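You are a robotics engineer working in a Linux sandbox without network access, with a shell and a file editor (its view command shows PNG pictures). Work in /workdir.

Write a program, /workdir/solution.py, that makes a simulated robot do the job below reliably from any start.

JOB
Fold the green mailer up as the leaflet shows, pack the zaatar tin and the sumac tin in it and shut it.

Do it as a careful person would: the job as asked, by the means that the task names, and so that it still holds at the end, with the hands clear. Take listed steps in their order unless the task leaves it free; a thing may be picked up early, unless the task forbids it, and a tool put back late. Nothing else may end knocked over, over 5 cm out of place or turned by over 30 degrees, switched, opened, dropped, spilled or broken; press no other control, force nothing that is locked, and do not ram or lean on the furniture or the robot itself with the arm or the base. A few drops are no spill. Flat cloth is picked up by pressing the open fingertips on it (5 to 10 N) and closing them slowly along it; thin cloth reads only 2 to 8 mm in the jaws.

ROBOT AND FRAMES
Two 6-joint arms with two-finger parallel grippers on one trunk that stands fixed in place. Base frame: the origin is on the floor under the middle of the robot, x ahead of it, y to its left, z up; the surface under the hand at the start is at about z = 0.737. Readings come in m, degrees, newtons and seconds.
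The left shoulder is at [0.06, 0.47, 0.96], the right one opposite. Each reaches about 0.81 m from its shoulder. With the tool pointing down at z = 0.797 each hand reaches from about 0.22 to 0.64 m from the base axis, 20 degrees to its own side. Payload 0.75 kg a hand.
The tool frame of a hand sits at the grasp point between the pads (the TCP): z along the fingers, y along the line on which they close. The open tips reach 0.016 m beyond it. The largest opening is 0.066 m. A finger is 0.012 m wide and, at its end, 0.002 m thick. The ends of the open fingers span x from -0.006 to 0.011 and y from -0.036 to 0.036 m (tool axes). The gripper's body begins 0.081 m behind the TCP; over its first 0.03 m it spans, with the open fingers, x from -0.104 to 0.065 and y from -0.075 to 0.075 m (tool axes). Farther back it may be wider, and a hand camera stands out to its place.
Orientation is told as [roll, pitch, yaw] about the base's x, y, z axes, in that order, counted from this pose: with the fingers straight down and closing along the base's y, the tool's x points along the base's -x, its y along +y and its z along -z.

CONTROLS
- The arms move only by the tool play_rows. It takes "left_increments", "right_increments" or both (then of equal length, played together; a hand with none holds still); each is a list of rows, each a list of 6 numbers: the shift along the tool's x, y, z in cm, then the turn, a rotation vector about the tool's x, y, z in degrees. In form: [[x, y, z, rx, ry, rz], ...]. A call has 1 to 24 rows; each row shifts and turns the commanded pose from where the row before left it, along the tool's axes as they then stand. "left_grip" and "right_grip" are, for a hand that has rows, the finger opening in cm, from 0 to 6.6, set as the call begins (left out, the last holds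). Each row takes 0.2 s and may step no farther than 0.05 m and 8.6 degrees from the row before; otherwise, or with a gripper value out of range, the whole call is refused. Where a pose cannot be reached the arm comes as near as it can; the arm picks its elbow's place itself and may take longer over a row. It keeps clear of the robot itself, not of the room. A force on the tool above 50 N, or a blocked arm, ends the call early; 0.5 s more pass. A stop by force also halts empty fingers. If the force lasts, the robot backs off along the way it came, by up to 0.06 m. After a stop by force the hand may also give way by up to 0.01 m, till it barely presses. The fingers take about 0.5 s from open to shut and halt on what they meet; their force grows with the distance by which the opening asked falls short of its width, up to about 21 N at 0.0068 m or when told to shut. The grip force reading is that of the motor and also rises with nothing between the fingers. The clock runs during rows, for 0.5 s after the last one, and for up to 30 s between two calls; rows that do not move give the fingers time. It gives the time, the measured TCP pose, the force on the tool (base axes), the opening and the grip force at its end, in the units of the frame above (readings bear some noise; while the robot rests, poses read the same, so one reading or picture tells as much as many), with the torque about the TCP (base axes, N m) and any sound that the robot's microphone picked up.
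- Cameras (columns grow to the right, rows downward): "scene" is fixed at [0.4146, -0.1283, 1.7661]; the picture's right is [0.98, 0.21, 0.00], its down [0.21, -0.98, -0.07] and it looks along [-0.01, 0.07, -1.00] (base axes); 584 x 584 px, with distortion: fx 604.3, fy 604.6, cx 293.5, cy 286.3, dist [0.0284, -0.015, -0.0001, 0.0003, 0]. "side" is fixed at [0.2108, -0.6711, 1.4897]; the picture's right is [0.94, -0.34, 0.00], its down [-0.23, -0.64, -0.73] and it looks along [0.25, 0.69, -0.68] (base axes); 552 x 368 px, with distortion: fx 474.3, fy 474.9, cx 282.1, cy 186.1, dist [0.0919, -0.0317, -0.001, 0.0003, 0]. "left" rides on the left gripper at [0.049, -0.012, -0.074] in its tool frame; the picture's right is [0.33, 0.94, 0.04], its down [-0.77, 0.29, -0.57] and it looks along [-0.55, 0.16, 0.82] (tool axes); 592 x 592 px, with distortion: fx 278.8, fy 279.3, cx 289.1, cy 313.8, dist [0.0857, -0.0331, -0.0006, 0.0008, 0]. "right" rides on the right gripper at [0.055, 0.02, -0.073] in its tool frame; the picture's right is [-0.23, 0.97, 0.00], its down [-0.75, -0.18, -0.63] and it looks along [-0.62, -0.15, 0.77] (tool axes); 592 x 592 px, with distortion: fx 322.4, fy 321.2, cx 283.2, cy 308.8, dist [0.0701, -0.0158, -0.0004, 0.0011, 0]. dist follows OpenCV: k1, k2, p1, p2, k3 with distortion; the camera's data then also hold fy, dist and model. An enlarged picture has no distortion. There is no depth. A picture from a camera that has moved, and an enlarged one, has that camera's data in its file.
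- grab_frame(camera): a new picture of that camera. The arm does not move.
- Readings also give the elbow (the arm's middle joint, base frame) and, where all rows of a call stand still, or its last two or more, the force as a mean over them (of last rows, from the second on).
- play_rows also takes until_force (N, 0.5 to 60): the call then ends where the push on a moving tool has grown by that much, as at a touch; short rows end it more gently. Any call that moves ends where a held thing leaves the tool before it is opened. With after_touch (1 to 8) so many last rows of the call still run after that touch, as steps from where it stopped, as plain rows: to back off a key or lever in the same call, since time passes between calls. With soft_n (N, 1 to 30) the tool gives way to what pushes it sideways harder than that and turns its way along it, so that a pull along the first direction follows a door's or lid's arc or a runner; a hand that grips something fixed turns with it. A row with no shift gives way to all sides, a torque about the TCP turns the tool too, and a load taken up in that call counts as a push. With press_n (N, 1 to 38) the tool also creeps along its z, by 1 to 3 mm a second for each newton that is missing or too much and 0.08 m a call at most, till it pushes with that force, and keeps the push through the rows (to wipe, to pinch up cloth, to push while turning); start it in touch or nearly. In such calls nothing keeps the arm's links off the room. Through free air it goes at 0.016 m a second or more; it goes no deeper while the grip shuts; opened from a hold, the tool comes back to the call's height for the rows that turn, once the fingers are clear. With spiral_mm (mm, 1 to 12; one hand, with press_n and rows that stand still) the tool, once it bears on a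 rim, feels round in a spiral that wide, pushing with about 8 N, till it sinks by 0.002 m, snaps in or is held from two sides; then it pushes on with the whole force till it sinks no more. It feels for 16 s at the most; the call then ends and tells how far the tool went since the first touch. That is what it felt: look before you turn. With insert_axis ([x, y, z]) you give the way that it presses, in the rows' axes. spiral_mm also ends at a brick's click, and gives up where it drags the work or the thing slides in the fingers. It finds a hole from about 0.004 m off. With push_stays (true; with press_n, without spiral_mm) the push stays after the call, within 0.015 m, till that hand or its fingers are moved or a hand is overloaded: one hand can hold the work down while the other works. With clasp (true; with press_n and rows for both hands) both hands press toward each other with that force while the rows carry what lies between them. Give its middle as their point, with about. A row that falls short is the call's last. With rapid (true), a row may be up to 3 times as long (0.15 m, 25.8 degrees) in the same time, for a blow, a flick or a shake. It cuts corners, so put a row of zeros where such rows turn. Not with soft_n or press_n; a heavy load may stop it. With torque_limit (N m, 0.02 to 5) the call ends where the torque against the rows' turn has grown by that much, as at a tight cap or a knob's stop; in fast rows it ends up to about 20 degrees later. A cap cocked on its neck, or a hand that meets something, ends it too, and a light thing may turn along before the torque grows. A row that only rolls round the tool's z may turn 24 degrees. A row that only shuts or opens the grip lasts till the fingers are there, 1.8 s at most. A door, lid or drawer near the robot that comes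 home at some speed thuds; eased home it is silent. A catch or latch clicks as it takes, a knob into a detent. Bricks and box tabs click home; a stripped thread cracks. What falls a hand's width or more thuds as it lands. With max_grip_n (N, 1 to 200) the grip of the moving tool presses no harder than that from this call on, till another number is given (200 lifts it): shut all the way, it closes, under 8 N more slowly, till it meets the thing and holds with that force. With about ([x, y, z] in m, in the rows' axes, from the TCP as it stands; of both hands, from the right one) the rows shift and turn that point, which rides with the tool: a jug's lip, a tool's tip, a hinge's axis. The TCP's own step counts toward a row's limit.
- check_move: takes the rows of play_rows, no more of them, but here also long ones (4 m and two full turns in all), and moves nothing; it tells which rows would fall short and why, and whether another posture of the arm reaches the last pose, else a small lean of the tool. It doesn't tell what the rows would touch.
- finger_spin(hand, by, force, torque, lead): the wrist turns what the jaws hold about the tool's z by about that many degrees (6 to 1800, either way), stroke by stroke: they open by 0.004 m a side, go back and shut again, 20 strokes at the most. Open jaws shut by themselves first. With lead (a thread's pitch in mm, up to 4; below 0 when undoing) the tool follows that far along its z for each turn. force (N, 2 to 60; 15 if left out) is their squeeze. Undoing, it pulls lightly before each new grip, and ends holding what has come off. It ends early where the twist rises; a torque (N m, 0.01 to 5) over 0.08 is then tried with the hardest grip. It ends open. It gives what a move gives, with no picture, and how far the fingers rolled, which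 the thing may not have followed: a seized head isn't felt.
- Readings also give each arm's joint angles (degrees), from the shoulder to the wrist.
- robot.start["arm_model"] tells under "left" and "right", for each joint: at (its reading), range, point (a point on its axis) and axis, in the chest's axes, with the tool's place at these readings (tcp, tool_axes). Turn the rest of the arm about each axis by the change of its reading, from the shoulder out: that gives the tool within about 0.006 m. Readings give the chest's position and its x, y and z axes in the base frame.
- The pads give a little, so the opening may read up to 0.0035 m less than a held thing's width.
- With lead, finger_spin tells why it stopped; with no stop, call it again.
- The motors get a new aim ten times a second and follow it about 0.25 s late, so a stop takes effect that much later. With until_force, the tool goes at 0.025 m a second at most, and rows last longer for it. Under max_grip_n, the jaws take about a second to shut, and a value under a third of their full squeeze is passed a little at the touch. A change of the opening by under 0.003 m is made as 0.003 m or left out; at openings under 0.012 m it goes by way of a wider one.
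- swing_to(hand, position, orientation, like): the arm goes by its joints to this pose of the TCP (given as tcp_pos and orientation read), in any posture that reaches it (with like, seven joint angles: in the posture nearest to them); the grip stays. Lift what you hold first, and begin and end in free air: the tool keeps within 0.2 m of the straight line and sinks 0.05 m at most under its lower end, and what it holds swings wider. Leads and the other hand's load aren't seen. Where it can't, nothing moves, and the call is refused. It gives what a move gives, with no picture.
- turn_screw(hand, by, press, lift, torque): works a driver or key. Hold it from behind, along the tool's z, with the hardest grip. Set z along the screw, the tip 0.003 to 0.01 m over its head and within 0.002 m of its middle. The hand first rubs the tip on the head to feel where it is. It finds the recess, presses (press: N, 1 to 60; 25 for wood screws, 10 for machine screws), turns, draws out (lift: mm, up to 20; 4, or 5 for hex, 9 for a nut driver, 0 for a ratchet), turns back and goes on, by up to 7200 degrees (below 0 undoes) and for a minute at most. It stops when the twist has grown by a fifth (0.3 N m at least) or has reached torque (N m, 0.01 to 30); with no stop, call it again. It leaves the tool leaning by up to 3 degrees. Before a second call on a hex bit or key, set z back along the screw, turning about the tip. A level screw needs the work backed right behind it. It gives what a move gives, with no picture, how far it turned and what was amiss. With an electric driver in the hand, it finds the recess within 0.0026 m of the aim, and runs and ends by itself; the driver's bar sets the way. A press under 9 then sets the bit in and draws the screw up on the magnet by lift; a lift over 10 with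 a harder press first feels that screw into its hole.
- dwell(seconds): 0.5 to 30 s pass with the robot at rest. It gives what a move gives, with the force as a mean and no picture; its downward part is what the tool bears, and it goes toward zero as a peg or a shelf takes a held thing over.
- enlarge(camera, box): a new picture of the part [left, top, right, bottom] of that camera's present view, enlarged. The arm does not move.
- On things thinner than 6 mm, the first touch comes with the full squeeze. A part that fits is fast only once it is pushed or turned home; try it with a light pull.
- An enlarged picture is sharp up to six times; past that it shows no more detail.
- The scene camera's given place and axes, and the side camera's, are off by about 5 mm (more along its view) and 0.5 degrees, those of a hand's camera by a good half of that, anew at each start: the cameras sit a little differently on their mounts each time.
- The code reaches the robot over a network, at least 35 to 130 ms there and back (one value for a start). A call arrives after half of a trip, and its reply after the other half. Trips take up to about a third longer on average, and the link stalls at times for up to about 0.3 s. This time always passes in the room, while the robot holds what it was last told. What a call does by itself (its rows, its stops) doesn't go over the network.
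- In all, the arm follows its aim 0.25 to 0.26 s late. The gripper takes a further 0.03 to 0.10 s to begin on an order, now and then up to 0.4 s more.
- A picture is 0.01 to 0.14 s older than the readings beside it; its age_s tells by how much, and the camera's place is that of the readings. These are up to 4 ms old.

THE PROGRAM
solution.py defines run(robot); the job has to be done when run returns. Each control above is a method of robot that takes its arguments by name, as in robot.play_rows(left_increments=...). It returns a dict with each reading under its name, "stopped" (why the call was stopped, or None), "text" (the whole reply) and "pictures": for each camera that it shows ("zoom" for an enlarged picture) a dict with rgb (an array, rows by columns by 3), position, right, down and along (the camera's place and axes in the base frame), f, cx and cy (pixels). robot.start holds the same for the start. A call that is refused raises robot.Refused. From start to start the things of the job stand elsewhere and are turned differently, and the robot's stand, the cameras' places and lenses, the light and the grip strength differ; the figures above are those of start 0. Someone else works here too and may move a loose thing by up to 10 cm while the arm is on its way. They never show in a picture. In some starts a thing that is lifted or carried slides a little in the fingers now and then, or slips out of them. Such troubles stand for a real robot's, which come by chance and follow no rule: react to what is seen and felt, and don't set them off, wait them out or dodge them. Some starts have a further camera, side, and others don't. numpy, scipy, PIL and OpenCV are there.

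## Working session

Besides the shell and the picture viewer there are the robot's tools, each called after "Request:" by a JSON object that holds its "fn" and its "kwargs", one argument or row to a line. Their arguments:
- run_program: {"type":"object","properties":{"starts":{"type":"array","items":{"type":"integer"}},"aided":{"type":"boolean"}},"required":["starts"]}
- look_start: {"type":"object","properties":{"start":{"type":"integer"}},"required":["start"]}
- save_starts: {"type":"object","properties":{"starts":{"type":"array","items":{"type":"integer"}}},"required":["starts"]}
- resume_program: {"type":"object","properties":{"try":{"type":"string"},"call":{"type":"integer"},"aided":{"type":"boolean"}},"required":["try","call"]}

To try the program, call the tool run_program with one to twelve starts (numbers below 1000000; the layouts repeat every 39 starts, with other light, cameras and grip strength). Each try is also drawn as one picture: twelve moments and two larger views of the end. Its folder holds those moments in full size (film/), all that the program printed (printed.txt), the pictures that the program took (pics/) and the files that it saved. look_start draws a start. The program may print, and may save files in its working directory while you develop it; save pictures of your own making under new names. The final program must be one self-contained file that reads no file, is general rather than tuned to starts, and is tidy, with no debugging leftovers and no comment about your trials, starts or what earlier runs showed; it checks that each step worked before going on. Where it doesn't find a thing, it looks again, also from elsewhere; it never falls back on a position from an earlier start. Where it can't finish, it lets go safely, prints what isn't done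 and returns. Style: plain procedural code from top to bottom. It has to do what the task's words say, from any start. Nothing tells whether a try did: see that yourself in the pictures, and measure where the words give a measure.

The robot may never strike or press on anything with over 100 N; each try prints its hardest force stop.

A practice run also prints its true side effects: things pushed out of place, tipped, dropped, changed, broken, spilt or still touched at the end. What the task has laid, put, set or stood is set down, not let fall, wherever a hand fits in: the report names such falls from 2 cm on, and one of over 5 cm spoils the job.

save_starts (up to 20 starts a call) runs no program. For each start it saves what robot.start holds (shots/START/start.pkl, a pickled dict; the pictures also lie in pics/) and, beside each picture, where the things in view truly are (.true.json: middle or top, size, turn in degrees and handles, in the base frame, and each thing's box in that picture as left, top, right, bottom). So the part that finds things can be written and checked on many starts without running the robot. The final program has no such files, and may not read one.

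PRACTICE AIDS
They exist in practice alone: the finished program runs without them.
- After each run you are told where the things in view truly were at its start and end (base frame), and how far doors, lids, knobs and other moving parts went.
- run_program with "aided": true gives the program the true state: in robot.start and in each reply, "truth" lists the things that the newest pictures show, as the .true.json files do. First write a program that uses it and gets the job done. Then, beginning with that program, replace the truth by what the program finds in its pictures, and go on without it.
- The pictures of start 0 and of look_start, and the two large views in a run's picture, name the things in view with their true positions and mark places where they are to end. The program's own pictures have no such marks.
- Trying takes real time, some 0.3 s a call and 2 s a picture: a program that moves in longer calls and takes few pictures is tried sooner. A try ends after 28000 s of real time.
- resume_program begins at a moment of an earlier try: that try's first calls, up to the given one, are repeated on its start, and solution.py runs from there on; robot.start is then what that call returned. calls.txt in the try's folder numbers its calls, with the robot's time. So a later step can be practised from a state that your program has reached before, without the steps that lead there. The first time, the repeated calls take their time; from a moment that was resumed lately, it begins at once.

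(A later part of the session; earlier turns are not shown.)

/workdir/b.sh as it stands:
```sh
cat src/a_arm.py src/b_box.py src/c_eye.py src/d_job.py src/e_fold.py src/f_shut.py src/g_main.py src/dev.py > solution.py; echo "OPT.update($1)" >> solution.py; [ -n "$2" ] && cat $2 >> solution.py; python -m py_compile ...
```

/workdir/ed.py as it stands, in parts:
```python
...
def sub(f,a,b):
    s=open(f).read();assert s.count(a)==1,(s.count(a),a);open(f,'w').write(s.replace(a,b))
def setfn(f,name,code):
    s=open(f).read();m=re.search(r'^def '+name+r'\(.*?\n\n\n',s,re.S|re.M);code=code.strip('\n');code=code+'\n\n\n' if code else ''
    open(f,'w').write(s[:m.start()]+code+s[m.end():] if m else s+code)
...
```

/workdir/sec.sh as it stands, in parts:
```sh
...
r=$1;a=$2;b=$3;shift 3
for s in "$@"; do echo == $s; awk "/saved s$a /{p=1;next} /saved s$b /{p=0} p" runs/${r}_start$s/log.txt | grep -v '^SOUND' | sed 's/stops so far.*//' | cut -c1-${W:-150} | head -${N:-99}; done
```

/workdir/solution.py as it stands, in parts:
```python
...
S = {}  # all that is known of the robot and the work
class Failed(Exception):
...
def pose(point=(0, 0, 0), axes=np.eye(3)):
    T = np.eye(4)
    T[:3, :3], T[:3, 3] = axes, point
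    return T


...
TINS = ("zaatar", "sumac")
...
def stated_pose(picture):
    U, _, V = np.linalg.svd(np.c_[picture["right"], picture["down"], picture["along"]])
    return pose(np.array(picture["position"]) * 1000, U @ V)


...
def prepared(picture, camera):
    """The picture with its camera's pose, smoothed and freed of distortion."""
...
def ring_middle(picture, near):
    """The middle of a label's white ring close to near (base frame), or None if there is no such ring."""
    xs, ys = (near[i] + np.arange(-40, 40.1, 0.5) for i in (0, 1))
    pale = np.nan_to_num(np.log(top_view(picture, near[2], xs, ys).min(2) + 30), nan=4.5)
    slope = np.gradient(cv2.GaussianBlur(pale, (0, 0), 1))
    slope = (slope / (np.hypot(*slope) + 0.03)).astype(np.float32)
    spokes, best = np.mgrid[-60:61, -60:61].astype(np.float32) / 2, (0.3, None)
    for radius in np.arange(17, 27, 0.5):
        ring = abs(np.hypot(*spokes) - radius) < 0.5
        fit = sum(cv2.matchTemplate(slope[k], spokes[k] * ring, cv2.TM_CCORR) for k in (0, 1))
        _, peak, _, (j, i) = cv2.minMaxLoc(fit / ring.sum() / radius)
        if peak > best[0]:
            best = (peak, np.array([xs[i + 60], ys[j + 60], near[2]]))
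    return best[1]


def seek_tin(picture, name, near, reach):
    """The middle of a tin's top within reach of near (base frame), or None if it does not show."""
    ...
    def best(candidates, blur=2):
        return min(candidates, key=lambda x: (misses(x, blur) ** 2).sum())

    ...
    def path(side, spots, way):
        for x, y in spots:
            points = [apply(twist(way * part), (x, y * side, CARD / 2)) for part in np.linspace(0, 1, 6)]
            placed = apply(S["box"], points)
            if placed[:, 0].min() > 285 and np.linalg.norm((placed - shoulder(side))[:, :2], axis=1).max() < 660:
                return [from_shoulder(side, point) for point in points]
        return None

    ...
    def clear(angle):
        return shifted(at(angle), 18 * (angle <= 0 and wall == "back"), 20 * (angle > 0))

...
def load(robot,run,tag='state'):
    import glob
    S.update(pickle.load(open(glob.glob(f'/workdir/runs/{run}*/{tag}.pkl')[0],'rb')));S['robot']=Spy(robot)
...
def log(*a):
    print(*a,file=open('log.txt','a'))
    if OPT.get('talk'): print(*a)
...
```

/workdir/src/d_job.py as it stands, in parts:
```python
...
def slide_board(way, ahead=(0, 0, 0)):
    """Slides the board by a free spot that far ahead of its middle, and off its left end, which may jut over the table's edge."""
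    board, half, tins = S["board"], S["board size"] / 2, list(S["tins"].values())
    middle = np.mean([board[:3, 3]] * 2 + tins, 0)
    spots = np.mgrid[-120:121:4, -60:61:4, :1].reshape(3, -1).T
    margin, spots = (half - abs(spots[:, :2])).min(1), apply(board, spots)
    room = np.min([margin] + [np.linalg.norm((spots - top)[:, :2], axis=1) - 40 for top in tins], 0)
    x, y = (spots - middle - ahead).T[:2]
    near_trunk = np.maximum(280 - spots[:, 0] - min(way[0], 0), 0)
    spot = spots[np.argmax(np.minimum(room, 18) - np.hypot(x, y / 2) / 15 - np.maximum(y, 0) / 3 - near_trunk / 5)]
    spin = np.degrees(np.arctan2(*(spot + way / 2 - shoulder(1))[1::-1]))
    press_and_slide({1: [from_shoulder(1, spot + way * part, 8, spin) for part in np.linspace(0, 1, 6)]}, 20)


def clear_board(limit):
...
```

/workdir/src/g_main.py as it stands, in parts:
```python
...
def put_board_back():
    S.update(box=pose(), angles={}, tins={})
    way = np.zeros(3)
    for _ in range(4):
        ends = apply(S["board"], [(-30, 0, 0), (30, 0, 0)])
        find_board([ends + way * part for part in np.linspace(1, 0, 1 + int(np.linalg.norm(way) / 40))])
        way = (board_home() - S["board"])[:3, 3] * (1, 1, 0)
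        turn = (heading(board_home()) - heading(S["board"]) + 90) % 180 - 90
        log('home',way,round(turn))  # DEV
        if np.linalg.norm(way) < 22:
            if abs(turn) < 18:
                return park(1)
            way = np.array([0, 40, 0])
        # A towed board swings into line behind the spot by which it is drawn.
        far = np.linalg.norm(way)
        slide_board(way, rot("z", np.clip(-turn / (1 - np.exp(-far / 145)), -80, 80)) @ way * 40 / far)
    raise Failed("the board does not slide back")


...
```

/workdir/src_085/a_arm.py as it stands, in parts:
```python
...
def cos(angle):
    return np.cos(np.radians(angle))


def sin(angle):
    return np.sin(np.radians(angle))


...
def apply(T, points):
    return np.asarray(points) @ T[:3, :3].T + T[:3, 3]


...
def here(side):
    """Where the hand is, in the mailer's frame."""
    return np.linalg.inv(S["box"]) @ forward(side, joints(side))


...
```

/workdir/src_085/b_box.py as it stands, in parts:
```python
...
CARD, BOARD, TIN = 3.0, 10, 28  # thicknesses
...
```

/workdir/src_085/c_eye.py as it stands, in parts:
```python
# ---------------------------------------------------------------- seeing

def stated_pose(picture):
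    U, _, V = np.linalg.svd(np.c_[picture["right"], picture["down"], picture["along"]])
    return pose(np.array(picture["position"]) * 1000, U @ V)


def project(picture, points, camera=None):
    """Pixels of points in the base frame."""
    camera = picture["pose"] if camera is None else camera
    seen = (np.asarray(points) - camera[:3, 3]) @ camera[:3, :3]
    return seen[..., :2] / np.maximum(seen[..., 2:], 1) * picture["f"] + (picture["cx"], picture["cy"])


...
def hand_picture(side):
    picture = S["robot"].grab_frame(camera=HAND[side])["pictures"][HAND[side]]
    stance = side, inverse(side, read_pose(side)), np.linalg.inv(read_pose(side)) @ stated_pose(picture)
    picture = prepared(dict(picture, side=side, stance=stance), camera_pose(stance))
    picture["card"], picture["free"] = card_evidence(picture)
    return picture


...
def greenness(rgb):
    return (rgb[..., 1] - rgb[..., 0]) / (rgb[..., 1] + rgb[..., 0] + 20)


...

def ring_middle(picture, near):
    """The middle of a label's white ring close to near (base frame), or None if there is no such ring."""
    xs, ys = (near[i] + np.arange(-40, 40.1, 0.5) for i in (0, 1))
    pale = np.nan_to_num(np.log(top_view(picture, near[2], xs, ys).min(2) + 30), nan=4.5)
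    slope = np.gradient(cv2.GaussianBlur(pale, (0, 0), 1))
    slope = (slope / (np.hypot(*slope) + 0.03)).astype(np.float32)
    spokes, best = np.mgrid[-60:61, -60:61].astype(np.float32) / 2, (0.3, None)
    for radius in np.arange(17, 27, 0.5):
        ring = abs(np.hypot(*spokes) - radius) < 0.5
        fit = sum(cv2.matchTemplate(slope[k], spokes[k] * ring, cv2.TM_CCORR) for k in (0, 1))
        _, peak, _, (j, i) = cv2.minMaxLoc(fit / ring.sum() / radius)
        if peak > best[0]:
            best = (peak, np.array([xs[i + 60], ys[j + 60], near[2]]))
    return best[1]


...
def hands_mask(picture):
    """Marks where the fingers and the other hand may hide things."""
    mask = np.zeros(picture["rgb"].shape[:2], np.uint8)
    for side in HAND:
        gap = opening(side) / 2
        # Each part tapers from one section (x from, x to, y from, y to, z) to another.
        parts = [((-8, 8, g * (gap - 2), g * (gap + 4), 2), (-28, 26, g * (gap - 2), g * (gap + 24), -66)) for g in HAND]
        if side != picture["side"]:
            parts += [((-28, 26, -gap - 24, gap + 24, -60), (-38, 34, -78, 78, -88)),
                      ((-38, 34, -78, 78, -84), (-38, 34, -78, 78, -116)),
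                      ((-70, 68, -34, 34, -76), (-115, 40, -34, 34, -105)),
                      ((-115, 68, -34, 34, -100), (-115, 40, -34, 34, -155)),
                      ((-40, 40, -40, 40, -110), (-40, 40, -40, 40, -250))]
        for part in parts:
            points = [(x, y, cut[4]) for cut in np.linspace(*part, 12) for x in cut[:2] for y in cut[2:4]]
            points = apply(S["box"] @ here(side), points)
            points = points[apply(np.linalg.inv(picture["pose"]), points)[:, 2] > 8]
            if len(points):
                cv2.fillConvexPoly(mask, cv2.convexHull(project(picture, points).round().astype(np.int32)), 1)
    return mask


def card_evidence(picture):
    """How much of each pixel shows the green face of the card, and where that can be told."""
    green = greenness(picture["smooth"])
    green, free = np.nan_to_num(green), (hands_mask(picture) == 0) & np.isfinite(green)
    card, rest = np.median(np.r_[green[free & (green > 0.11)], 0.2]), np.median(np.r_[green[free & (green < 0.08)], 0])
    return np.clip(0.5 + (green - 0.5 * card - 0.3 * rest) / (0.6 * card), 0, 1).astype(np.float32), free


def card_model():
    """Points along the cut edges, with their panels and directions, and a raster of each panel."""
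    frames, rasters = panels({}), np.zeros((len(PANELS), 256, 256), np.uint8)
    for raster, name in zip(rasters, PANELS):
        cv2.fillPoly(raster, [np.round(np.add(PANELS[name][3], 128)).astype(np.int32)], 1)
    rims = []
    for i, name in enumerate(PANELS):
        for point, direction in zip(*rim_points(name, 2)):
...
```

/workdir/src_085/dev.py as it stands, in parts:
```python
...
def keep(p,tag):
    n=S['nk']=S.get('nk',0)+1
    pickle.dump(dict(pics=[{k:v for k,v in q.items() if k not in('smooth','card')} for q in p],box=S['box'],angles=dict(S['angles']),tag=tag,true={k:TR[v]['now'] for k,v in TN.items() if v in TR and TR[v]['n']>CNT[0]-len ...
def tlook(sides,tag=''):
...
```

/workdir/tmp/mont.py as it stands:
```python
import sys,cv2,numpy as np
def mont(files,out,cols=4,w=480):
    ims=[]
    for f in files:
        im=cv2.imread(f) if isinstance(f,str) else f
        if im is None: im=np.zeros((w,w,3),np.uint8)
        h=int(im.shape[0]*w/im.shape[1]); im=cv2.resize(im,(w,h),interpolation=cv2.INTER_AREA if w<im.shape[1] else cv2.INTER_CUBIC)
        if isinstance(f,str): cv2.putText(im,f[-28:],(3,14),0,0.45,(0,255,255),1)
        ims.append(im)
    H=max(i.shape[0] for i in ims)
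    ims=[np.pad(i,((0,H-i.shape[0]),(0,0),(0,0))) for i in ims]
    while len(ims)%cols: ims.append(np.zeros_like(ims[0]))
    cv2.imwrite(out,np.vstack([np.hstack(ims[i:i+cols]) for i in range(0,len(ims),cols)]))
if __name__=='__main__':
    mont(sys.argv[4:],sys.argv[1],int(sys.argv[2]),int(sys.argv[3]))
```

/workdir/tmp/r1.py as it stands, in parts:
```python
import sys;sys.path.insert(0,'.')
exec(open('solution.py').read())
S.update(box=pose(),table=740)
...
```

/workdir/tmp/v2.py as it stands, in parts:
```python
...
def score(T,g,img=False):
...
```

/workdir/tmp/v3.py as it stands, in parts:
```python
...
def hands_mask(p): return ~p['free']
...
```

View /workdir/tmp/m.png

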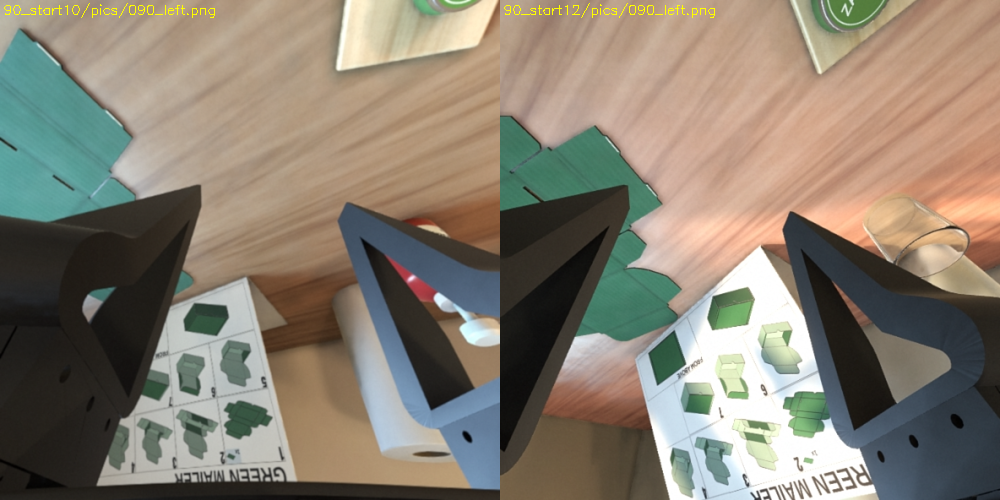

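```bash
cd /workdir && cat runs/090_start10/pics/090_left.json | head -c 900; cat > tmp/r2.py <<'E'
import sys,json,glob;sys.path.insert(0,'.')
src=open('solution.py').read().replace("    return best[1]\n\n\ndef seek_tin","    PK.append((round(best[0],2),None if best[1] is None else best[1].round()));return best[1]\n\n\ndef seek_tin")
exec(src);PK=[]
S.update(box=pose(),table=740)
from PIL import Image
def pic(f):
    j=json.load(open(f[:-4]+'.json'));j['rgb']=np.array(Image.open(f).convert('RGB'));return prepared(j,stated_pose(j))
for f,near in (('runs/090_start10/pics/090_left.png',(380,140,770)),('runs/090_start12/pics/090_left.png',(370,130,784))):
    for name in TINS:
        PK.clear();print(name,seek_tin(pic(f),name,np.array(near,float),180),PK)
E
python tmp/r2.py
```

```text
{"position": [0.3781, 0.1456, 1.0202], "right": [0.577, 0.8165, 0.0162], "down": [0.6186, -0.4499, 0.6441], "along": [0.5332, -0.3617, -0.7648], "f": 262.5, "cx": 292.0, "cy": 300.1, "fy": 262.7, "dist": [0.0958, -0.0189, 0.0004, -0.0009, 0], "model": "radial", "age_s": 0.033}zaatar None []
sumac None []
zaatar None [(0.3, None), (0.3, None)]
sumac None [(0.3, None), (0.3, None)]
```

```bash
cd /workdir && cat >> tmp/r2.py <<'E'
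print('wide')
for f,near in (('runs/090_start10/pics/090_left.png',(380,140,770)),('runs/090_start12/pics/090_left.png',(370,130,784))):
    for name in TINS:
        PK.clear();print(name,seek_tin(pic(f),name,np.array(near,float),260),PK)
E
python tmp/r2.py; sed -n 822,836p runs/090_start10/solution.py; python tmp/mont.py tmp/m.png 3 400 runs/090_start10/pics/09[36]*.png runs/090_start10/pics/103_left.png
```

```text
zaatar None []
sumac None []
zaatar None [(0.3, None), (0.3, None)]
sumac None [(0.3, None), (0.3, None)]
wide
zaatar None [(0.3, None), (0.3, None)]
sumac None []
zaatar [619. -12. 784.] [(0.35, array([619., -12., 784.]))]
sumac None [(0.3, None), (0.3, None)]
    """Looks for a tin where it was last seen, then in the whole room, then from other places; ends close over it."""
    for place in (S["tins"].get(name), "scene", (380, 170), (330, 320), (500, 250), (280, 60)):
        if isinstance(place, str):
            park(1)
            found = seek_tin(room_picture(place), name, tin_top(380, 150), 300)
        elif place is not None:
            found = seek_tin(look_down(tin_top(*place[:2]), 160), name, tin_top(*place[:2]), 180)
        if place is not None and found is not None:
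            if not in_mailer(found):
                found = seek_tin(look_down(found, 70), name, tin_top(*found[:2]), 130)
            if found is not None:
                S["tins"][name] = found
                return found
    raise Failed(f"the {name} tin is not to be seen")
```

View /workdir/tmp/m.png

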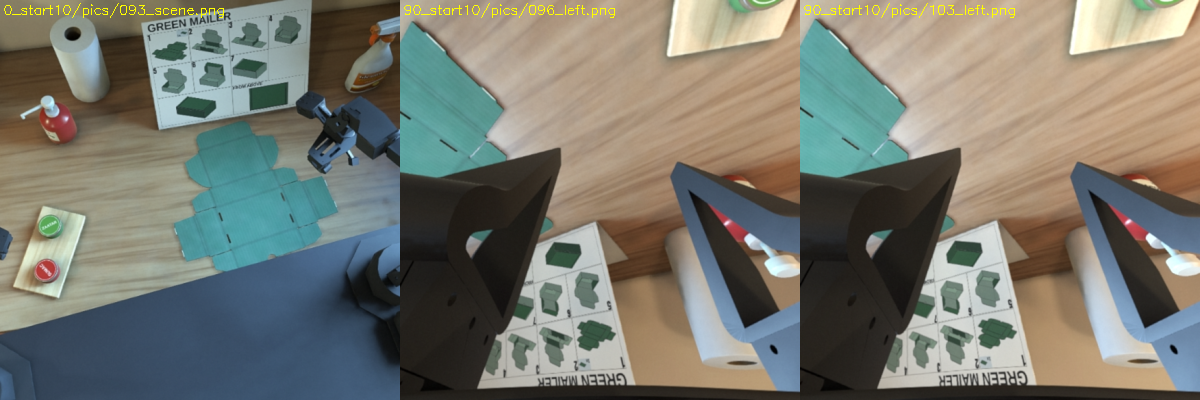

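```bash
cd /workdir && cat > tmp/r3.py <<'E'
exec(open('tmp/r2.py').read().split("for f,near")[0])
out=[]
for s in range(39):
    f=f'shots/{s}/pics/000_scene.png'
    if not glob.glob(f): f=glob.glob(f'shots/{s}/pics/*scene.png')[0]
    T=json.load(open(f[:-4]+'.true.json'))
    T=T if isinstance(T,list) else T.get('things',T)
    p=pic(f)
    for name in TINS:
        PK.clear();r=seek_tin(p,name,np.array([380,150,780.]),300)
        t=[x for x in T if name in x['name']]
        t=np.array((t[0].get('top') or t[0].get('centre')))*1000 if t else None
        out.append((s,name[0],PK[-1][0] if PK else None,None if r is None or t is None else round(np.linalg.norm((r-t)[:2]))))
print(' '.join(f'{s}{n}:{p}/{e}' for s,n,p,e in out))
# hand pictures: close looks and high looks
o=[]
for d in sorted(glob.glob('runs/090_start*')):
    for f in sorted(glob.glob(d+'/pics/*_left.png'))[:3]:
        p=pic(f);c=p['pose'][:3,3]+p['pose'][:3,2]*(780-p['pose'][2,3])/p['pose'][2,2]
        for name in TINS:
            PK.clear();r=seek_tin(p,name,c,200);o.append(f"{int(p['pose'][2,3]-780)}{name[0]}{PK[-1][0] if r is not None else '-'}")
    o.append('|')
print(*o)
E
python tmp/r3.py
```

```text
0z:0.58/12 0s:0.3/None 1z:0.5/2 1s:0.69/2 2z:0.42/22 2s:0.58/20 3z:0.4/5 3s:0.66/3 4z:0.59/6 4s:0.71/6 5z:0.53/7 5s:0.61/8 6z:0.3/404 6s:None/None 7z:0.53/12 7s:None/None 8z:0.5/6 8s:None/None 9z:0.3/None 9s:0.41/10 10z:0.36/330 10s:0.63/9 11z:0.3/None 11s:0.58/4 12z:0.55/7 12s:0.69/7 13z:0.56/13 13s:0.3/None 14z:0.42/380 14s:0.3/None 15z:0.56/10 15s:0.64/10 16z:0.3/470 16s:None/None 17z:0.6/14 17s:0.66/14 18z:0.54/3 18s:0.57/3 19z:0.35/6 19s:0.68/9 20z:0.68/7 20s:0.7/7 21z:0.57/14 21s:0.5/15 22z:0.51/6 22s:0.62/8 23z:0.3/None 23s:0.51/11 24z:0.62/16 24s:0.7/13 25z:0.56/6 25s:0.59/6 26z:0.35/459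 26s:0.53/3 27z:0.59/12 27s:0.65/12 28z:0.55/9 28s:0.65/8 29z:0.3/None 29s:None/None 30z:0.44/3 30s:0.58/3 31z:0.48/4 31s:0.3/None 32z:0.3/None 32s:0.75/7 33z:0.3/None 33s:0.59/10 34z:0.57/4 34s:0.66/4 35z:0.3/None 35s:0.62/6 36z:0.38/8 36s:0.3/334 37z:0.55/5 37s:0.49/4 38z:0.6/12 38s:0.68/14
290z0.72 290s0.83 158z0.78 158s0.46 158z0.69 158s0.84 | 299z0.62 299s0.68 160z0.78 160s- 158z0.5 158s0.84 | 262z0.75 262s0.83 155z0.82 155s- 158z0.32 158s0.84 | 264z0.71 264s0.81 160z0.8 160s- 160z0.73 160s0.85 | 351z0.51 351s0.7 156z0.79 156s- 156z0.67 156s0.86 | 285z0.75 285s0.73 162z0.73 162s0.81 162z0.64 162s0.83 | 313z0.77 313s0.78 161z0.81 161s0.77 161z0.42 161s0.86 | 331z0.71 331s0.66 160z0.77 160s0.49 160z- 160s0.83 | 293z0.69 293s0.73 159z0.78 159s0.34 155z0.79 155s0.84 | 308z0.46 308s0.79 159z0.78 159s0.44 157z- 157s0.84 | 327z0.66 327s0.72 160z0.79 160s0.81 162z0.32 162s0.85 | 261z0.69 261s0.69 161z0.73 161s0.5 159z- 159s0.83 |
```

```bash
cd /workdir && for d in runs/085_start* runs/090_start*; do echo -n "${d#runs/}: "; awk '/saved s2 /{p=1;next} /saved s4 /{p=0} p' $d/log.txt | grep -E '^(top|over|L[0-9]+ back|\(.in)' | sed -E 's/stops so far.*//; s/box\[[^]]*\]//; s/ERR[^t]*t[0-9.]*//; s/(wing|tuck|bear|fear|outer|inner|front|top)[LR]?=[-0-9\/?]*//g; s/^L[0-9]+/L/; s/\[[-0-9]+, [-0-9]+, [-0-9]+\]//; s/back=/b/; s/lid=/l/' | tr '\n' ' ' | tr -s ' ' | cut -c1-260; echo; done
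```

```text
085_start11: ('in', 5, -1, 0) top Re[-1,3,2]F[13,0,1] b34 l15 L b7 41 over Re[-3,3,3]F[6,5,-1] b82 l10 L b35 39 over Re[0,1,1]F[2,1,5] b32 l8 L b66 40 

085_start15: ('in', 5, -2, 1) top Re[-1,1,1]F[13,1,0] b34 l14 L b7 43 over Re[-2,3,3]F[6,7,-1] b81 l10 L b36 119 over Re[0,1,2]F[2,1,6] b32 l9 L b67 49 

085_start19: ('in', 5, -2, 3) top Re[-1,1,2]F[12,1,1] b34 l15 L b10 137 over Re[0,2,2]F[7,5,0] b80 l10 L b35 275 over Re[1,1,0]F[3,1,4] b30 l10 L b67 57 

085_start2: ('in', 5, -1, 1) top Re[-1,1,1]F[11,3,1] b35 l14 L b6 407 ('in', 5, -1, 1) b3 l-3 top Re[-3,2,0]F[12,2,0] b36 l13 L b11 l3/0 543 over Re[0,2,2]F[7,6,-1] b81 l10 L b34 254 over Re[0,-1,1]F[2,1,5] b32 l8 L b66 46 

085_start22: ('in', 5, -1, 0) top Re[0,2,0]F[13,0,1] b34 l15 L b6 37 ('in', 5, -1, 0) b3 l-3 top Re[-1,3,-1]F[13,0,2] b36 l13 L b11 36 over Re[-1,4,1]F[9,6,-2] b82 l10 L b35 41 over Re[1,3,0]F[2,0,5] b32 l8 L b66 41 

085_start28: ('in', 5, -2, 0) top Re[-1,1,1]F[14,2,1] b34 l14 L b6 49 ('in', 5, -2, 0) b3 l-3 top Re[-2,1,0]F[13,1,1] b36 l13 L b10 51 over Re[-1,3,2]F[8,6,-2] b81 l10 L b35 54 over Re[0,2,1]F[1,1,5] b32 l10 L b67 53 

085_start31: ('in', 5, -1, 2) top Re[-2,1,2]F[13,1,1] b35 l14 L b6 46 ('in', 5, -2, 2) b3 l-3 top Re[-2,1,0]F[12,0,1] b36 l13 L b10 48 over Re[-2,2,0]F[8,5,-2] b82 l10 L b35 55 over Re[-1,0,1]F[2,2,4] b32 l10 L b67 55 

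085_start36: ('in', 5, -2, 1) top Re[-1,2,2]F[13,2,2] b33 l16 L b7 82 over Re[-3,3,3]F[7,5,-2] b81 l12 L b36 82 L b35/32 320 over Re[0,3,2]F[3,0,3] b31 l10 L b67 90 

085_start4: ('in', 5, -1, 2) top Re[-1,1,1]F[12,2,1] b34 l15 L b10 71 over Re[-2,2,2]F[7,6,-1] b81 l10 L b36 75 over Re[1,1,0]F[2,1,4] b31 l9 L b67 71 

085_start9: ('in', 5, -2, 2) top Re[-1,2,2]F[12,2,1] b34 l15 L b9 63 over Re[-3,4,1]F[7,6,-1] b82 l10 L b35 64 over Re[-2,2,-1]F[2,1,4] b32 l10 L b66 73 

090_start1: ('in', 5, -1, 2) top Re[-3,2,0]F[12,1,1] b23 l31 L b7 l4/8 186 over Re[-2,4,1]F[8,7,-2] b72 l25 L b36/31 l4/11 108 L b36/28 279 L b34/28 212 over Re[-1,2,-1]F[1,0,5] b28 l23 L b66/62 l4/12 121 

090_start10: 
090_start12: 
090_start14: ('in', 5, -1, 3) top Re[-3,1,2]F[13,1,1] b35 l14 L b9 45 over Re[1,2,1]F[8,6,-1] b81 l10 L b34 51 over Re[0,1,2]F[3,2,5] b31 l9 L b66 48 

090_start16: ('in', 5, -2, 0) top Re[-1,1,2]F[12,1,1] b34 l15 L b7 109 over Re[1,2,4]F[8,6,-1] b80 l11 L b35 153 over Re[0,1,0]F[2,1,4] b31 l10 L b67 72 

090_start18: 
090_start20: ('in', 5, -1, 1) top Re[-22,21,-5]F[9,6,-3] b2 l5 L b4 68 ('in', 5, -2, 2) b-0 l2 top Re[-11,7,-3]F[11,0,-1] b17 l45 L b8/2 l5/14 85 over Re[-4,4,0]F[8,5,-1] b2 l13 L b9/2 l3/13 89 L b8/2 l5? 85 over Re[-4,4,1]F[7,6,-2] L b9/3 l4/13 90 L b8/3 l5? 84 over Re[-4

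090_start21: ('in', 5, -1, 2) top Re[-4,3,1]F[11,1,0] b23 l32 L b8/5 l3/8 391 over Re[-1,3,2]F[8,6,-1] b70 l28 L b35/30 l5/12 467 L b33/26 183 L b31/26 132 over Re[-1,2,1]F[1,0,3] b25 l24 L b66/63 l8/13 86 

090_start23: ('in', 5, -2, 0) top Re[-5,1,-2]F[10,0,0] b18 l38 L b6/2 l5/10 171 ('in', 5, -2, 0) b-0 l2 top Re[-7,4,-4]F[11,2,0] b16 l45 L b11/4 l7/17 182 over Re[0,3,3]F[7,6,-1] b59 l41 L b33/24 l6/19 254 L b32/23 l5? 359 L b30/23 l6? 159 over Re[-3,3,2]F[0,1,4] b19 l37 L

090_start25: ('in', 5, -2, 2) top Re[-3,2,1]F[11,1,1] b26 l27 L b8 l5 608 over Re[-3,4,1]F[7,6,-1] b74 l22 L b37/32 l3/10 108 L b34/30 59 L b33/30 64 over Re[-3,2,2]F[1,2,4] b28 l19 L b67 l6/10 61 

090_start3: ('in', 5, -1, 2) top Re[-2,2,-1]F[13,1,0] b25 l27 L b7 l3/6 109 over Re[-3,3,0]F[8,7,-2] b75 l21 L b37/32 l2/9 134 L b34/29 l5? 485 L b33/29 119 over Re[-1,1,1]F[2,2,4] b28 l18 L b68/64 l4/10 77 

090_start6: ('in', 5, -1, 0) top Re[-1,2,3]F[14,2,2] b34 l15 L b10 52 over Re[-1,3,4]F[8,7,0] b81 l10 L b36 53 over Re[-1,1,2]F[3,1,5] b32 l8 L b66 62 
```

```bash
cd /workdir && diff <(sed -n '/^def prise_up/,/^def pinching/p;/^def lift_panel/,/^def crease_back/p' runs/085_start2/solution.py) <(sed -n '/^def prise_up/,/^def pinching/p;/^def lift_panel/,/^def crease_back/p' runs/090_start1/solution.py); cat > tmp/r4.py <<'E'
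import pickle,glob,numpy as np,re
for d in sorted(glob.glob('runs/07[68]_start*')+glob.glob('runs/08[05]_start*')+glob.glob('runs/090_start*')):
    try: S=pickle.load(open(d+'/s2.pkl','rb'));L=open(d+'/log.txt').read()
    except: continue
    m=re.search(r'^top (R\S+).*',L,re.M)
    b=S['box'];print(d[5:],b[:3,3].round().astype(int),round(np.degrees(np.arctan2(b[1,0],b[0,0]))),m and m.group(1),m and re.findall(r'(?:back|lid)=(-?\d+)',m.group(0)))
E
python tmp/r4.py
```

```text
076_start0 [327 -45 737] 1 Re[-1,2,1]F[12,2,0] ['35', '14']
076_start13 [303 -32 743] 1 Re[-1,1,1]F[12,2,0] ['35', '14']
076_start17 [293 -29 736] 0 Re[-21,18,-5]F[6,7,-2] ['6', '-1']
076_start19 [305 -35 743] 1 Re[0,0,0]F[12,1,1] ['33', '13']
076_start2 [291 -34 741] 2 Re[-19,18,-4]F[7,6,-3] ['5', '-1']
076_start22 [312 -46 743] 0 Re[-19,18,-5]F[9,6,-2] ['5', '-1']
076_start27 [320 -42 740] 0 Re[-1,2,2]F[13,2,0] ['34', '14']
076_start33 [ 308 -100  749] 1 Re[-1,1,0]F[11,0,0] ['35', '14']
076_start5 [314 -45 739] -2 Re[-1,1,1]F[12,1,0] ['34', '14']
078_start0 [326 -44 736] 1 Re[-1,2,2]F[12,2,1] ['35', '14']
078_start13 [303 -32 742] 2 Re[-1,2,1]F[12,2,0] ['35', '14']
078_start2 [292 -34 740] 3 Re[-19,18,-4]F[8,6,-2] ['5']
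078_start22 [313 -47 743] 1 Re[-21,20,-4]F[9,6,-2] ['6', '-2']
078_start24 [307 -48 751] 3 Re[-1,2,0]F[12,2,1] ['35', '14']
078_start27 [320 -42 740] 0 Re[-1,2,2]F[12,4,0] ['35', '14']
078_start30 [307 -34 738] -2 Re[-1,1,1]F[12,2,0] ['35', '14']
078_start33 [307 -99 749] 1 Re[-1,2,0]F[11,0,0] ['35', '14']
078_start5 [314 -46 739] -1 Re[-1,2,1]F[10,0,0] ['34', '14']
080_start13 [303 -32 743] 2 Re[-1,3,1]F[13,2,0] ['35', '14']
080_start15 [312 -31 743] 2 Re[1,3,-1]F[15,2,0] ['34', '14']
080_start17 [299 -29 736] 0 Re[-20,17,-5]F[7,7,-3] ['4']
080_start2 [290 -37 740] 3 Re[-2,1,1]F[11,2,1] ['35', '14']
080_start22 [314 -46 744] 0 Re[-22,21,-6]F[8,7,-3] ['6', '-2']
080_start27 [320 -42 740] 0 Re[-1,1,2]F[12,3,0] ['35', '14']
080_start28 [309 -39 740] 3 Re[-21,19,-4]F[8,7,-2] ['6', '-1']
080_start30 [308 -34 737] -2 Re[-2,2,1]F[12,1,0] ['35', '14']
080_start36 [311 -24 740] -2 Re[-22,15,-7]F[8,5,-2] ['3']
080_start9 [309 -35 731] 0 Re[0,1,2]F[12,3,1] ['34', '14']
085_start11 [312 -30 736] -1 Re[-1,3,2]F[13,0,1] ['34', '15']
085_start15 [309 -29 743] 1 Re[-1,1,1]F[13,1,0] ['34', '14']
085_start19 [305 -35 743] 0 Re[-1,1,2]F[12,1,1] ['34', '15']
085_start2 [287 -33 741] 5 Re[-1,1,1]F[11,3,1] ['35', '14']
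085_start22 [313 -46 743] 0 Re[0,2,0]F[13,0,1] ['34', '15']
085_start28 [309 -39 740] 3 Re[-1,1,1]F[14,2,1] ['34', '14']
085_start31 [309 -39 752] 0 Re[-2,1,2]F[13,1,1] ['35', '14']
085_start36 [312 -24 740] -3 Re[-1,2,2]F[13,2,2] ['33', '16']
085_start4 [304 -29 745] -2 Re[-1,1,1]F[12,2,1] ['34', '15']
085_start9 [308 -33 732] 0 Re[-1,2,2]F[12,2,1] ['34', '15']
090_start1 [310 -29 742] 0 Re[-3,2,0]F[12,1,1] ['23', '31']
090_start14 [304 -35 748] 0 Re[-3,1,2]F[13,1,1] ['35', '14']
090_start16 [303 -26 750] 2 Re[-1,1,2]F[12,1,1] ['34', '15']
090_start18 [303 -45 743] 4 None None
090_start20 [311 -38 732] 3 Re[-22,21,-5]F[9,6,-3] ['2', '5']
090_start21 [293 -40 742] 0 Re[-4,3,1]F[11,1,0] ['23', '32']
090_start23 [329 -30 735] 0 Re[-5,1,-2]F[10,0,0] ['18', '38']
090_start25 [305 -28 733] -1 Re[-3,2,1]F[11,1,1] ['26', '27']
090_start3 [312 -35 741] 0 Re[-2,2,-1]F[13,1,0] ['25', '27']
090_start6 [315 -42 732] 1 Re[-1,2,3]F[14,2,2] ['34', '15']
```

```bash
cd /workdir && for s in 1 3 21 23 25 6 16; do echo -n "$s: "; grep -E '^(L[0-9]+|saved)' runs/090_start$s/log.txt | sed -E 's/^saved (s[0-9]+).*/\1/; s/^L[0-9]+.*lid=([-0-9\/?]*).*/\1/; s/^L.*/./' | tr '\n' ' '; echo; done; for s in 2 4 9 11 15 19 22 28 31 36; do echo -n "$s: "; grep -E '^(L[0-9]+|saved)' runs/085_start$s/log.txt | sed -E 's/^saved (s[0-9]+).*//; s/^L[0-9]+.*lid=([-0-9\/?]*).*/\1/; s/^L.*/./' | tr '\n' ' '| tr -s ' '; echo; done
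```

```text
1: s1 s2 . 4/8 4/11 s3 . . 4/12 s4 4/12 3/12 3/12 s5 4? 5? . . s6 6? 6/11 7? 7? 6? 6? s7 8? 7? 7? s8 4? -1/11 -2/11 -2/11 6/10 s9 3/10 2/10 5/10 s10 4/10 6/10 5/10 s11 8 9 s12 10 s13 7 s14 8 8 52/57 59 45 46? . . 53 44 44? . . 51 
3: s1 s2 . 3/6 2/9 s3 5? . 4/10 s4 4/10 3/10 4/10 s5 . 6? 5? . s6 . 6/10 4? 5? 4? 4? s7 4? 5? 7? s8 5? 5/9 5/9 4/8 6 s9 6 6 5 s10 6 5 8 s11 7 8 s12 7 s13 6 s14 7 7 62 63 46 43? s15 86? 78/85 67? 65? 55/87 70/87 69? 63? 54? 
21: s1 s2 . 3/8 5/12 s3 . . 8/13 s4 4/13 4/13 6/13 s5 7? 7? 7? 5? s6 6? 7/13 7? 8? 5? 7? s7 5? 5? 7? s8 7? 7/12 4/12 7/12 8 s9 8 8/11 7/11 s10 8/11 7/10 9 s11 8 10 s12 10 s13 9 s14 8 8 92/44 46 46 51? 47? s15 74? 75 74? 55 55 54? 73 
23: s1 s2 . . . 5/10 7/17 6/19 s3 5? 6? 11/20 s4 9/20 9/20 9/20 s5 11? 12? . . s6 . . . . . . s7 . . . s8 . . 17 . . s9 . . 15/18 15/18 . . 14/18 s10 . . . . 
25: s1 s2 . 5 3/10 s3 . . 6/10 s4 2/10 1/10 1/10 s5 . . . . s6 . 4/10 . . . . s7 . . 7? s8 . 5/9 6/9 6 5/9 s9 0/9 -0/9 3/9 s10 0/9 4/9 4/9 s11 2/9 4/9 s12 0/9 s13 0/8 s14 2/8 -0/8 50 51 47 46? . . 52 45 46? . . 51 
6: s1 s2 . . . s3 . . . s4 . . . s5 . . . . s6 . . . . . . s7 . . . s8 . . . . . s9 . . . s10 . . . s11 . . s12 . s13 . s14 . . 57 57 56? s15 91? s16 . s17 
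16: s1 s2 . . . s3 . . . s4 . . . s5 . . . . s6 . . . . . . s7 . . . s8 . . . . . s9 . . . s10 . . . s11 . . s12 . s13 . s14 . . 57 61 61? s15 95? s16 95/91 s17 
2:  . . 3/0 . . . . . . . . . . . . . . . . . . . . . . . . -3/1 . . . . . . . . . . . . 56/52 58/55 58? 92? . 
4:  . . . . . . . . . . . . . . . . . . . . . . . . . . -3/0 -3/0 -3/0 . . . . . . . . . . 52/49 54 54? 96? 96/91 
9:  . . . . . . . . . . . . . . . . . . . . . . . . . . . . . . . . . . . . . . . 53 53 53? 95? 95/91 
11:  . . . . . . . . . . . . . . . . . . . . . . . . . . . . . . . . . . . . 
15:  . . . . . . . . . . . . . . . . . 5? 5? 6? 5? 7? . . . . . -4/0 -3/0 -3/0 -3/0 . . . . . . . . . 56 57/54 57? 91? . 
19:  . . . . . . . . . . . 4? 5? . . . . . . . . . . . . . . . . . . . . . 
22:  . . . . . . . . . . . 5? 7? 8? . . . . . . . 7? . . . . . 6? . 2/-2 . . . . 4? . . 
28:  . . . . . . . . . . . . . . . . . . . . . . . . . . . . . . . . . . . . . . . . 60/54 54 54 . . 54 56 55? 95? 95/91 
31:  . . . . . . . . . . . . . . . . . . . . . . . . . . . -3/0 . -3/0 . . -3/0 . . . . . . . 53 54 54? 94? 94/91 
36:  . . . . . . . . . . . . . . . . . . 4? 5? 4? . . . . . . . . -2/2 . . . . -2/2 
```

```bash
cd /workdir && cat tmp/v1.py; grep -A2 'saved s14' runs/090_start25/log.txt | cut -c1-100; grep -A3 'saved s8 ' runs/090_start1/log.txt | cut -c1-100;  grep -E '^L.*lid=[78]\?' runs/085_start22/log.txt | cut -c1-100
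```

```text
import sys,pickle
exec(open('solution.py').read())
S['model']=card_model()
def hands_mask(p): return ~p['free']
out=[]
for a in sys.argv[1:]:
    r,n=a.split(':');d=pickle.load(open(f'runs/{r}/look{int(n):02d}.pkl','rb'))
    for q in d['pics']:
        p=prepared(q,q['pose']);card,free=card_evidence(p)
        g=drawn(p,d['box'],{**d['angles'],**d['true']})
        m=np.dstack([card*free,np.clip(g,0,1)*free,~free*.5])*255
        out.append(cv2.resize(np.vstack([np.nan_to_num(p['smooth']),m])[...,::-1],None,fx=.5,fy=.5))
cv2.imwrite('tmp/m.png',np.hstack(out).astype('u1'))
saved s14 t 1004.9
L38 lid=2/8 tuck=5/-0 topL=90/87 wingL=16/-0 topR=90/80 wingR=6/1 1186
L39 lid=-0/8 tuck=-12/-0 topL=90/87 wingL=18/-0 topR=90/80 innerR=90/99 wingR=9/1 2147
saved s8 t 544.0
L23 back=58/54 lid=4? topR=7/1 innerR=24/30 75
on Le[-2,-1,0]F[-6,3,8] box[-3,0,3,0,0] front=89 bearL=85 outerR=47 topR=1 innerR=30 fearR=90 bearR=
drawn Le[-2,3,-1]F[6,-1,16]  back=81 fearL=92 bearL=94
L13 back=64/51 lid=7? bearL=81 wingR=-5? ERR[-4.3  0.8 -1.2]t0 [5, -4, 0] 361
L14 back=65/51 lid=8? fearL=87/91 wingR=-6? ERR[-3.7  1.1 -1.3]t0 465
L22 back=60/56 lid=7? 530
```

```bash
cd /workdir && python tmp/v1.py 090_start25:38 090_start25:39 090_start1:24 085_start22:13 085_start22:14
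```

```text
(no output)
```

View /workdir/tmp/m.png

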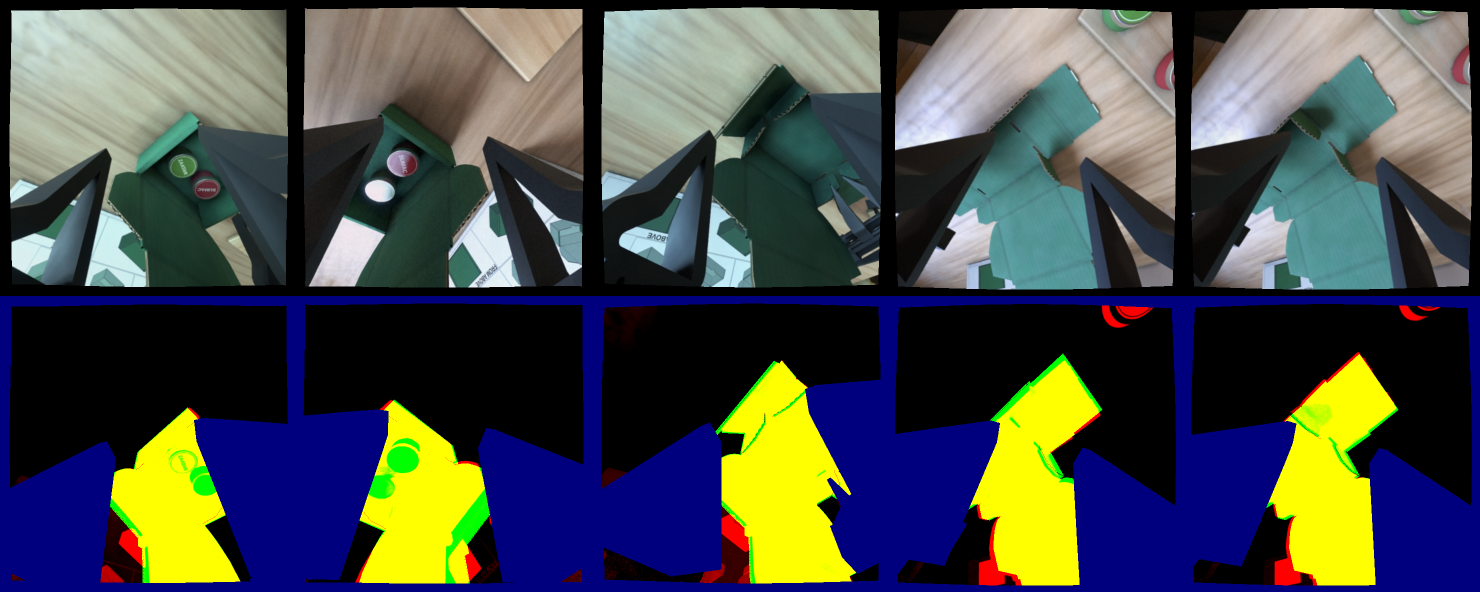

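```bash
cd /workdir && cp -r src src_090 && cat tmp/v3.py && cat > tmp/e.py <<'E'
from ed import *
sub(C,'''    picture["card"], picture["free"] = card_evidence(picture)
    return picture''','''    return {**picture, **card_evidence(picture)}''')
sub(C,'''    """Marks where the fingers and the other hand may hide things."""
    mask = np.zeros(picture["rgb"].shape[:2], np.uint8)
''','''    """Marks where the fingers, the other hand and the tins may hide things."""
    mask = np.zeros(picture["rgb"].shape[:2], np.uint8)
    solids = [top + [(33 * cos(a), 33 * sin(a), z) for a in range(0, 360, 30) for z in (0, -TIN)] for top in S["tins"].values()]
''')
sub(C,'''            points = apply(S["box"] @ here(side), points)
            points = points[apply(np.linalg.inv(picture["pose"]), points)[:, 2] > 8]
            if len(points):
                cv2.fillConvexPoly(mask, cv2.convexHull(project(picture, points).round().astype(np.int32)), 1)
''','''            solids.append(apply(S["box"] @ here(side), points))
    for points in solids:
        points = points[apply(np.linalg.inv(picture["pose"]), points)[:, 2] > 8]
        if len(points):
            cv2.fillConvexPoly(mask, cv2.convexHull(project(picture, points).round().astype(np.int32)), 1)
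''')
setfn(C,'card_evidence','''
def card_evidence(picture):
    """How much of each pixel shows the card's green, where that can be told, and how far to trust green there.

    Green that shows against the far part of the table may as well be a drawing on the leaflet.
    """
    green = greenness(picture["smooth"])
    green, free = np.nan_to_num(green), (hands_mask(picture) == 0) & np.isfinite(green)
    card, rest = np.median(np.r_[green[free & (green > 0.11)], 0.2]), np.median(np.r_[green[free & (green < 0.08)], 0])
    card = np.clip(0.5 + (green - 0.5 * card - 0.3 * rest) / (0.6 * card), 0, 1)
    a, b, c = np.cross((FAR, 0, S["table"]) - picture["pose"][:3, 3], (0, 1, 0)) @ picture["pose"][:3, :3]
    row, column = np.indices(green.shape)
    far = a * (column - picture["cx"]) + b * (row - picture["cy"]) + c * picture["f"] > 0
    return dict(card=np.float32(card), free=free, trust=np.float32(np.where(far, 0.3, 1)))
''')
sub(C,'''picture["free"]
            for _ in range(blur):''','''picture["free"]
            miss = np.maximum(miss, miss * picture["trust"])
            for _ in range(blur):''')
sub(C,'''# ---------------------------------------------------------------- seeing

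''','''# ---------------------------------------------------------------- seeing

FAR = 570  # x beyond which the hands have no work


''')
sub(C,'def ring_middle(picture, near):\n    """The middle of a label\'s white ring close to near (base frame), or None if there is no such ring."""',
 'def ring_middle(picture, near, least=0.3):\n    """The middle of a label\'s white ring close to near (base frame), or None unless at least that share of one shows."""')
sub(C,'/ 2, (0.3, None)','/ 2, (least, None)')
sub(C,'''    for _ in range(4):
        _, peak, _, (j, i) = cv2.minMaxLoc(score)
        middle = ring_middle(picture, (xs[i], ys[j], near[2])) if peak > (0.12 if name == "sumac" else 0.04) else None
        if middle''','''    score[xs > FAR] = 0
    for _ in range(4):
        _, peak, _, (j, i) = cv2.minMaxLoc(score)
        if peak < (0.12 if name == "sumac" else 0.04):
            break
        middle = ring_middle(picture, (xs[i], ys[j], near[2]), 0.45 if reach > 50 else 0.3)
        if middle''')
sub(D,'''for part in np.linspace(0, 1, 6)]}, 20)
''','''for part in np.linspace(0, 1, 6)]}, 20)
    S["tins"] = {name: top + way for name, top in S["tins"].items()}
''')
sub('src/dev.py',"('smooth','card')","('smooth','card','trust')")
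E
PYTHONPATH=. python tmp/e.py; sh b.sh "stop=3"; python - <<'E'
import json,glob,numpy as np
o=[]
for s in range(39):
    T=json.load(open(glob.glob(f'/workdir/shots/{s}/pics/*scene.true.json')[0]));T=T if isinstance(T,list) else T.get('things',T)
    if s==0: print([t for t in T if 'leaf' in t['name']])
    o.append(max((t.get('top') or t.get('centre'))[0] for t in T if ' tin' in t['name']) if any(' tin' in t['name'] for t in T) else 0)
print(np.round(o,2))
E
```

```text
import os;os.environ['OMP_NUM_THREADS']='1';os.environ['OPENBLAS_NUM_THREADS']='1'
import sys,pickle,glob,time
exec(open('solution.py').read())
S['model']=card_model()
def hands_mask(p): return ~p['free']
def one(f):
    d=pickle.load(open(f,'rb'));S['box']=d['box']
    if sys.argv[2] not in str(d['tag']): return
    S['angles']=d['angles'];S['locked']=[k for k,v in d['angles'].items() if abs(v-90)<.3 and k not in d['tag'] and abs(d['angles'].get(('top',-1),0)-90)<1 and ('top',-1) not in d['tag']]
    P=[prepared(q,q['pose']) for q in d['pics']]
    for p in P: p['card'],p['free']=card_evidence(p)
    t=time.time();b,a,e=fit_mailer(P,d['tag'])
    return f[5:-4],round(e),'%.0fs'%(time.time()-t),*['%s=%.0f/%.0f'%(short(k),a[k],d['true'].get(k,-99)) for k in d['tag']]
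from multiprocessing import Pool
for r in Pool(2).map(one,sorted(glob.glob(f'runs/{sys.argv[1]}*/look*.pkl')),1):
    if r: print(*r)
[]
[0.45 0.4  0.38 0.46 0.52 0.51 0.44 0.38 0.46 0.43 0.42 0.44 0.39 0.43
 0.4  0.38 0.39 0.29 0.38 0.46 0.4  0.44 0.46 0.38 0.26 0.36 0.41 0.36
 0.41 0.39 0.42 0.43 0.36 0.37 0.4  0.4  0.38 0.4  0.4 ]
```

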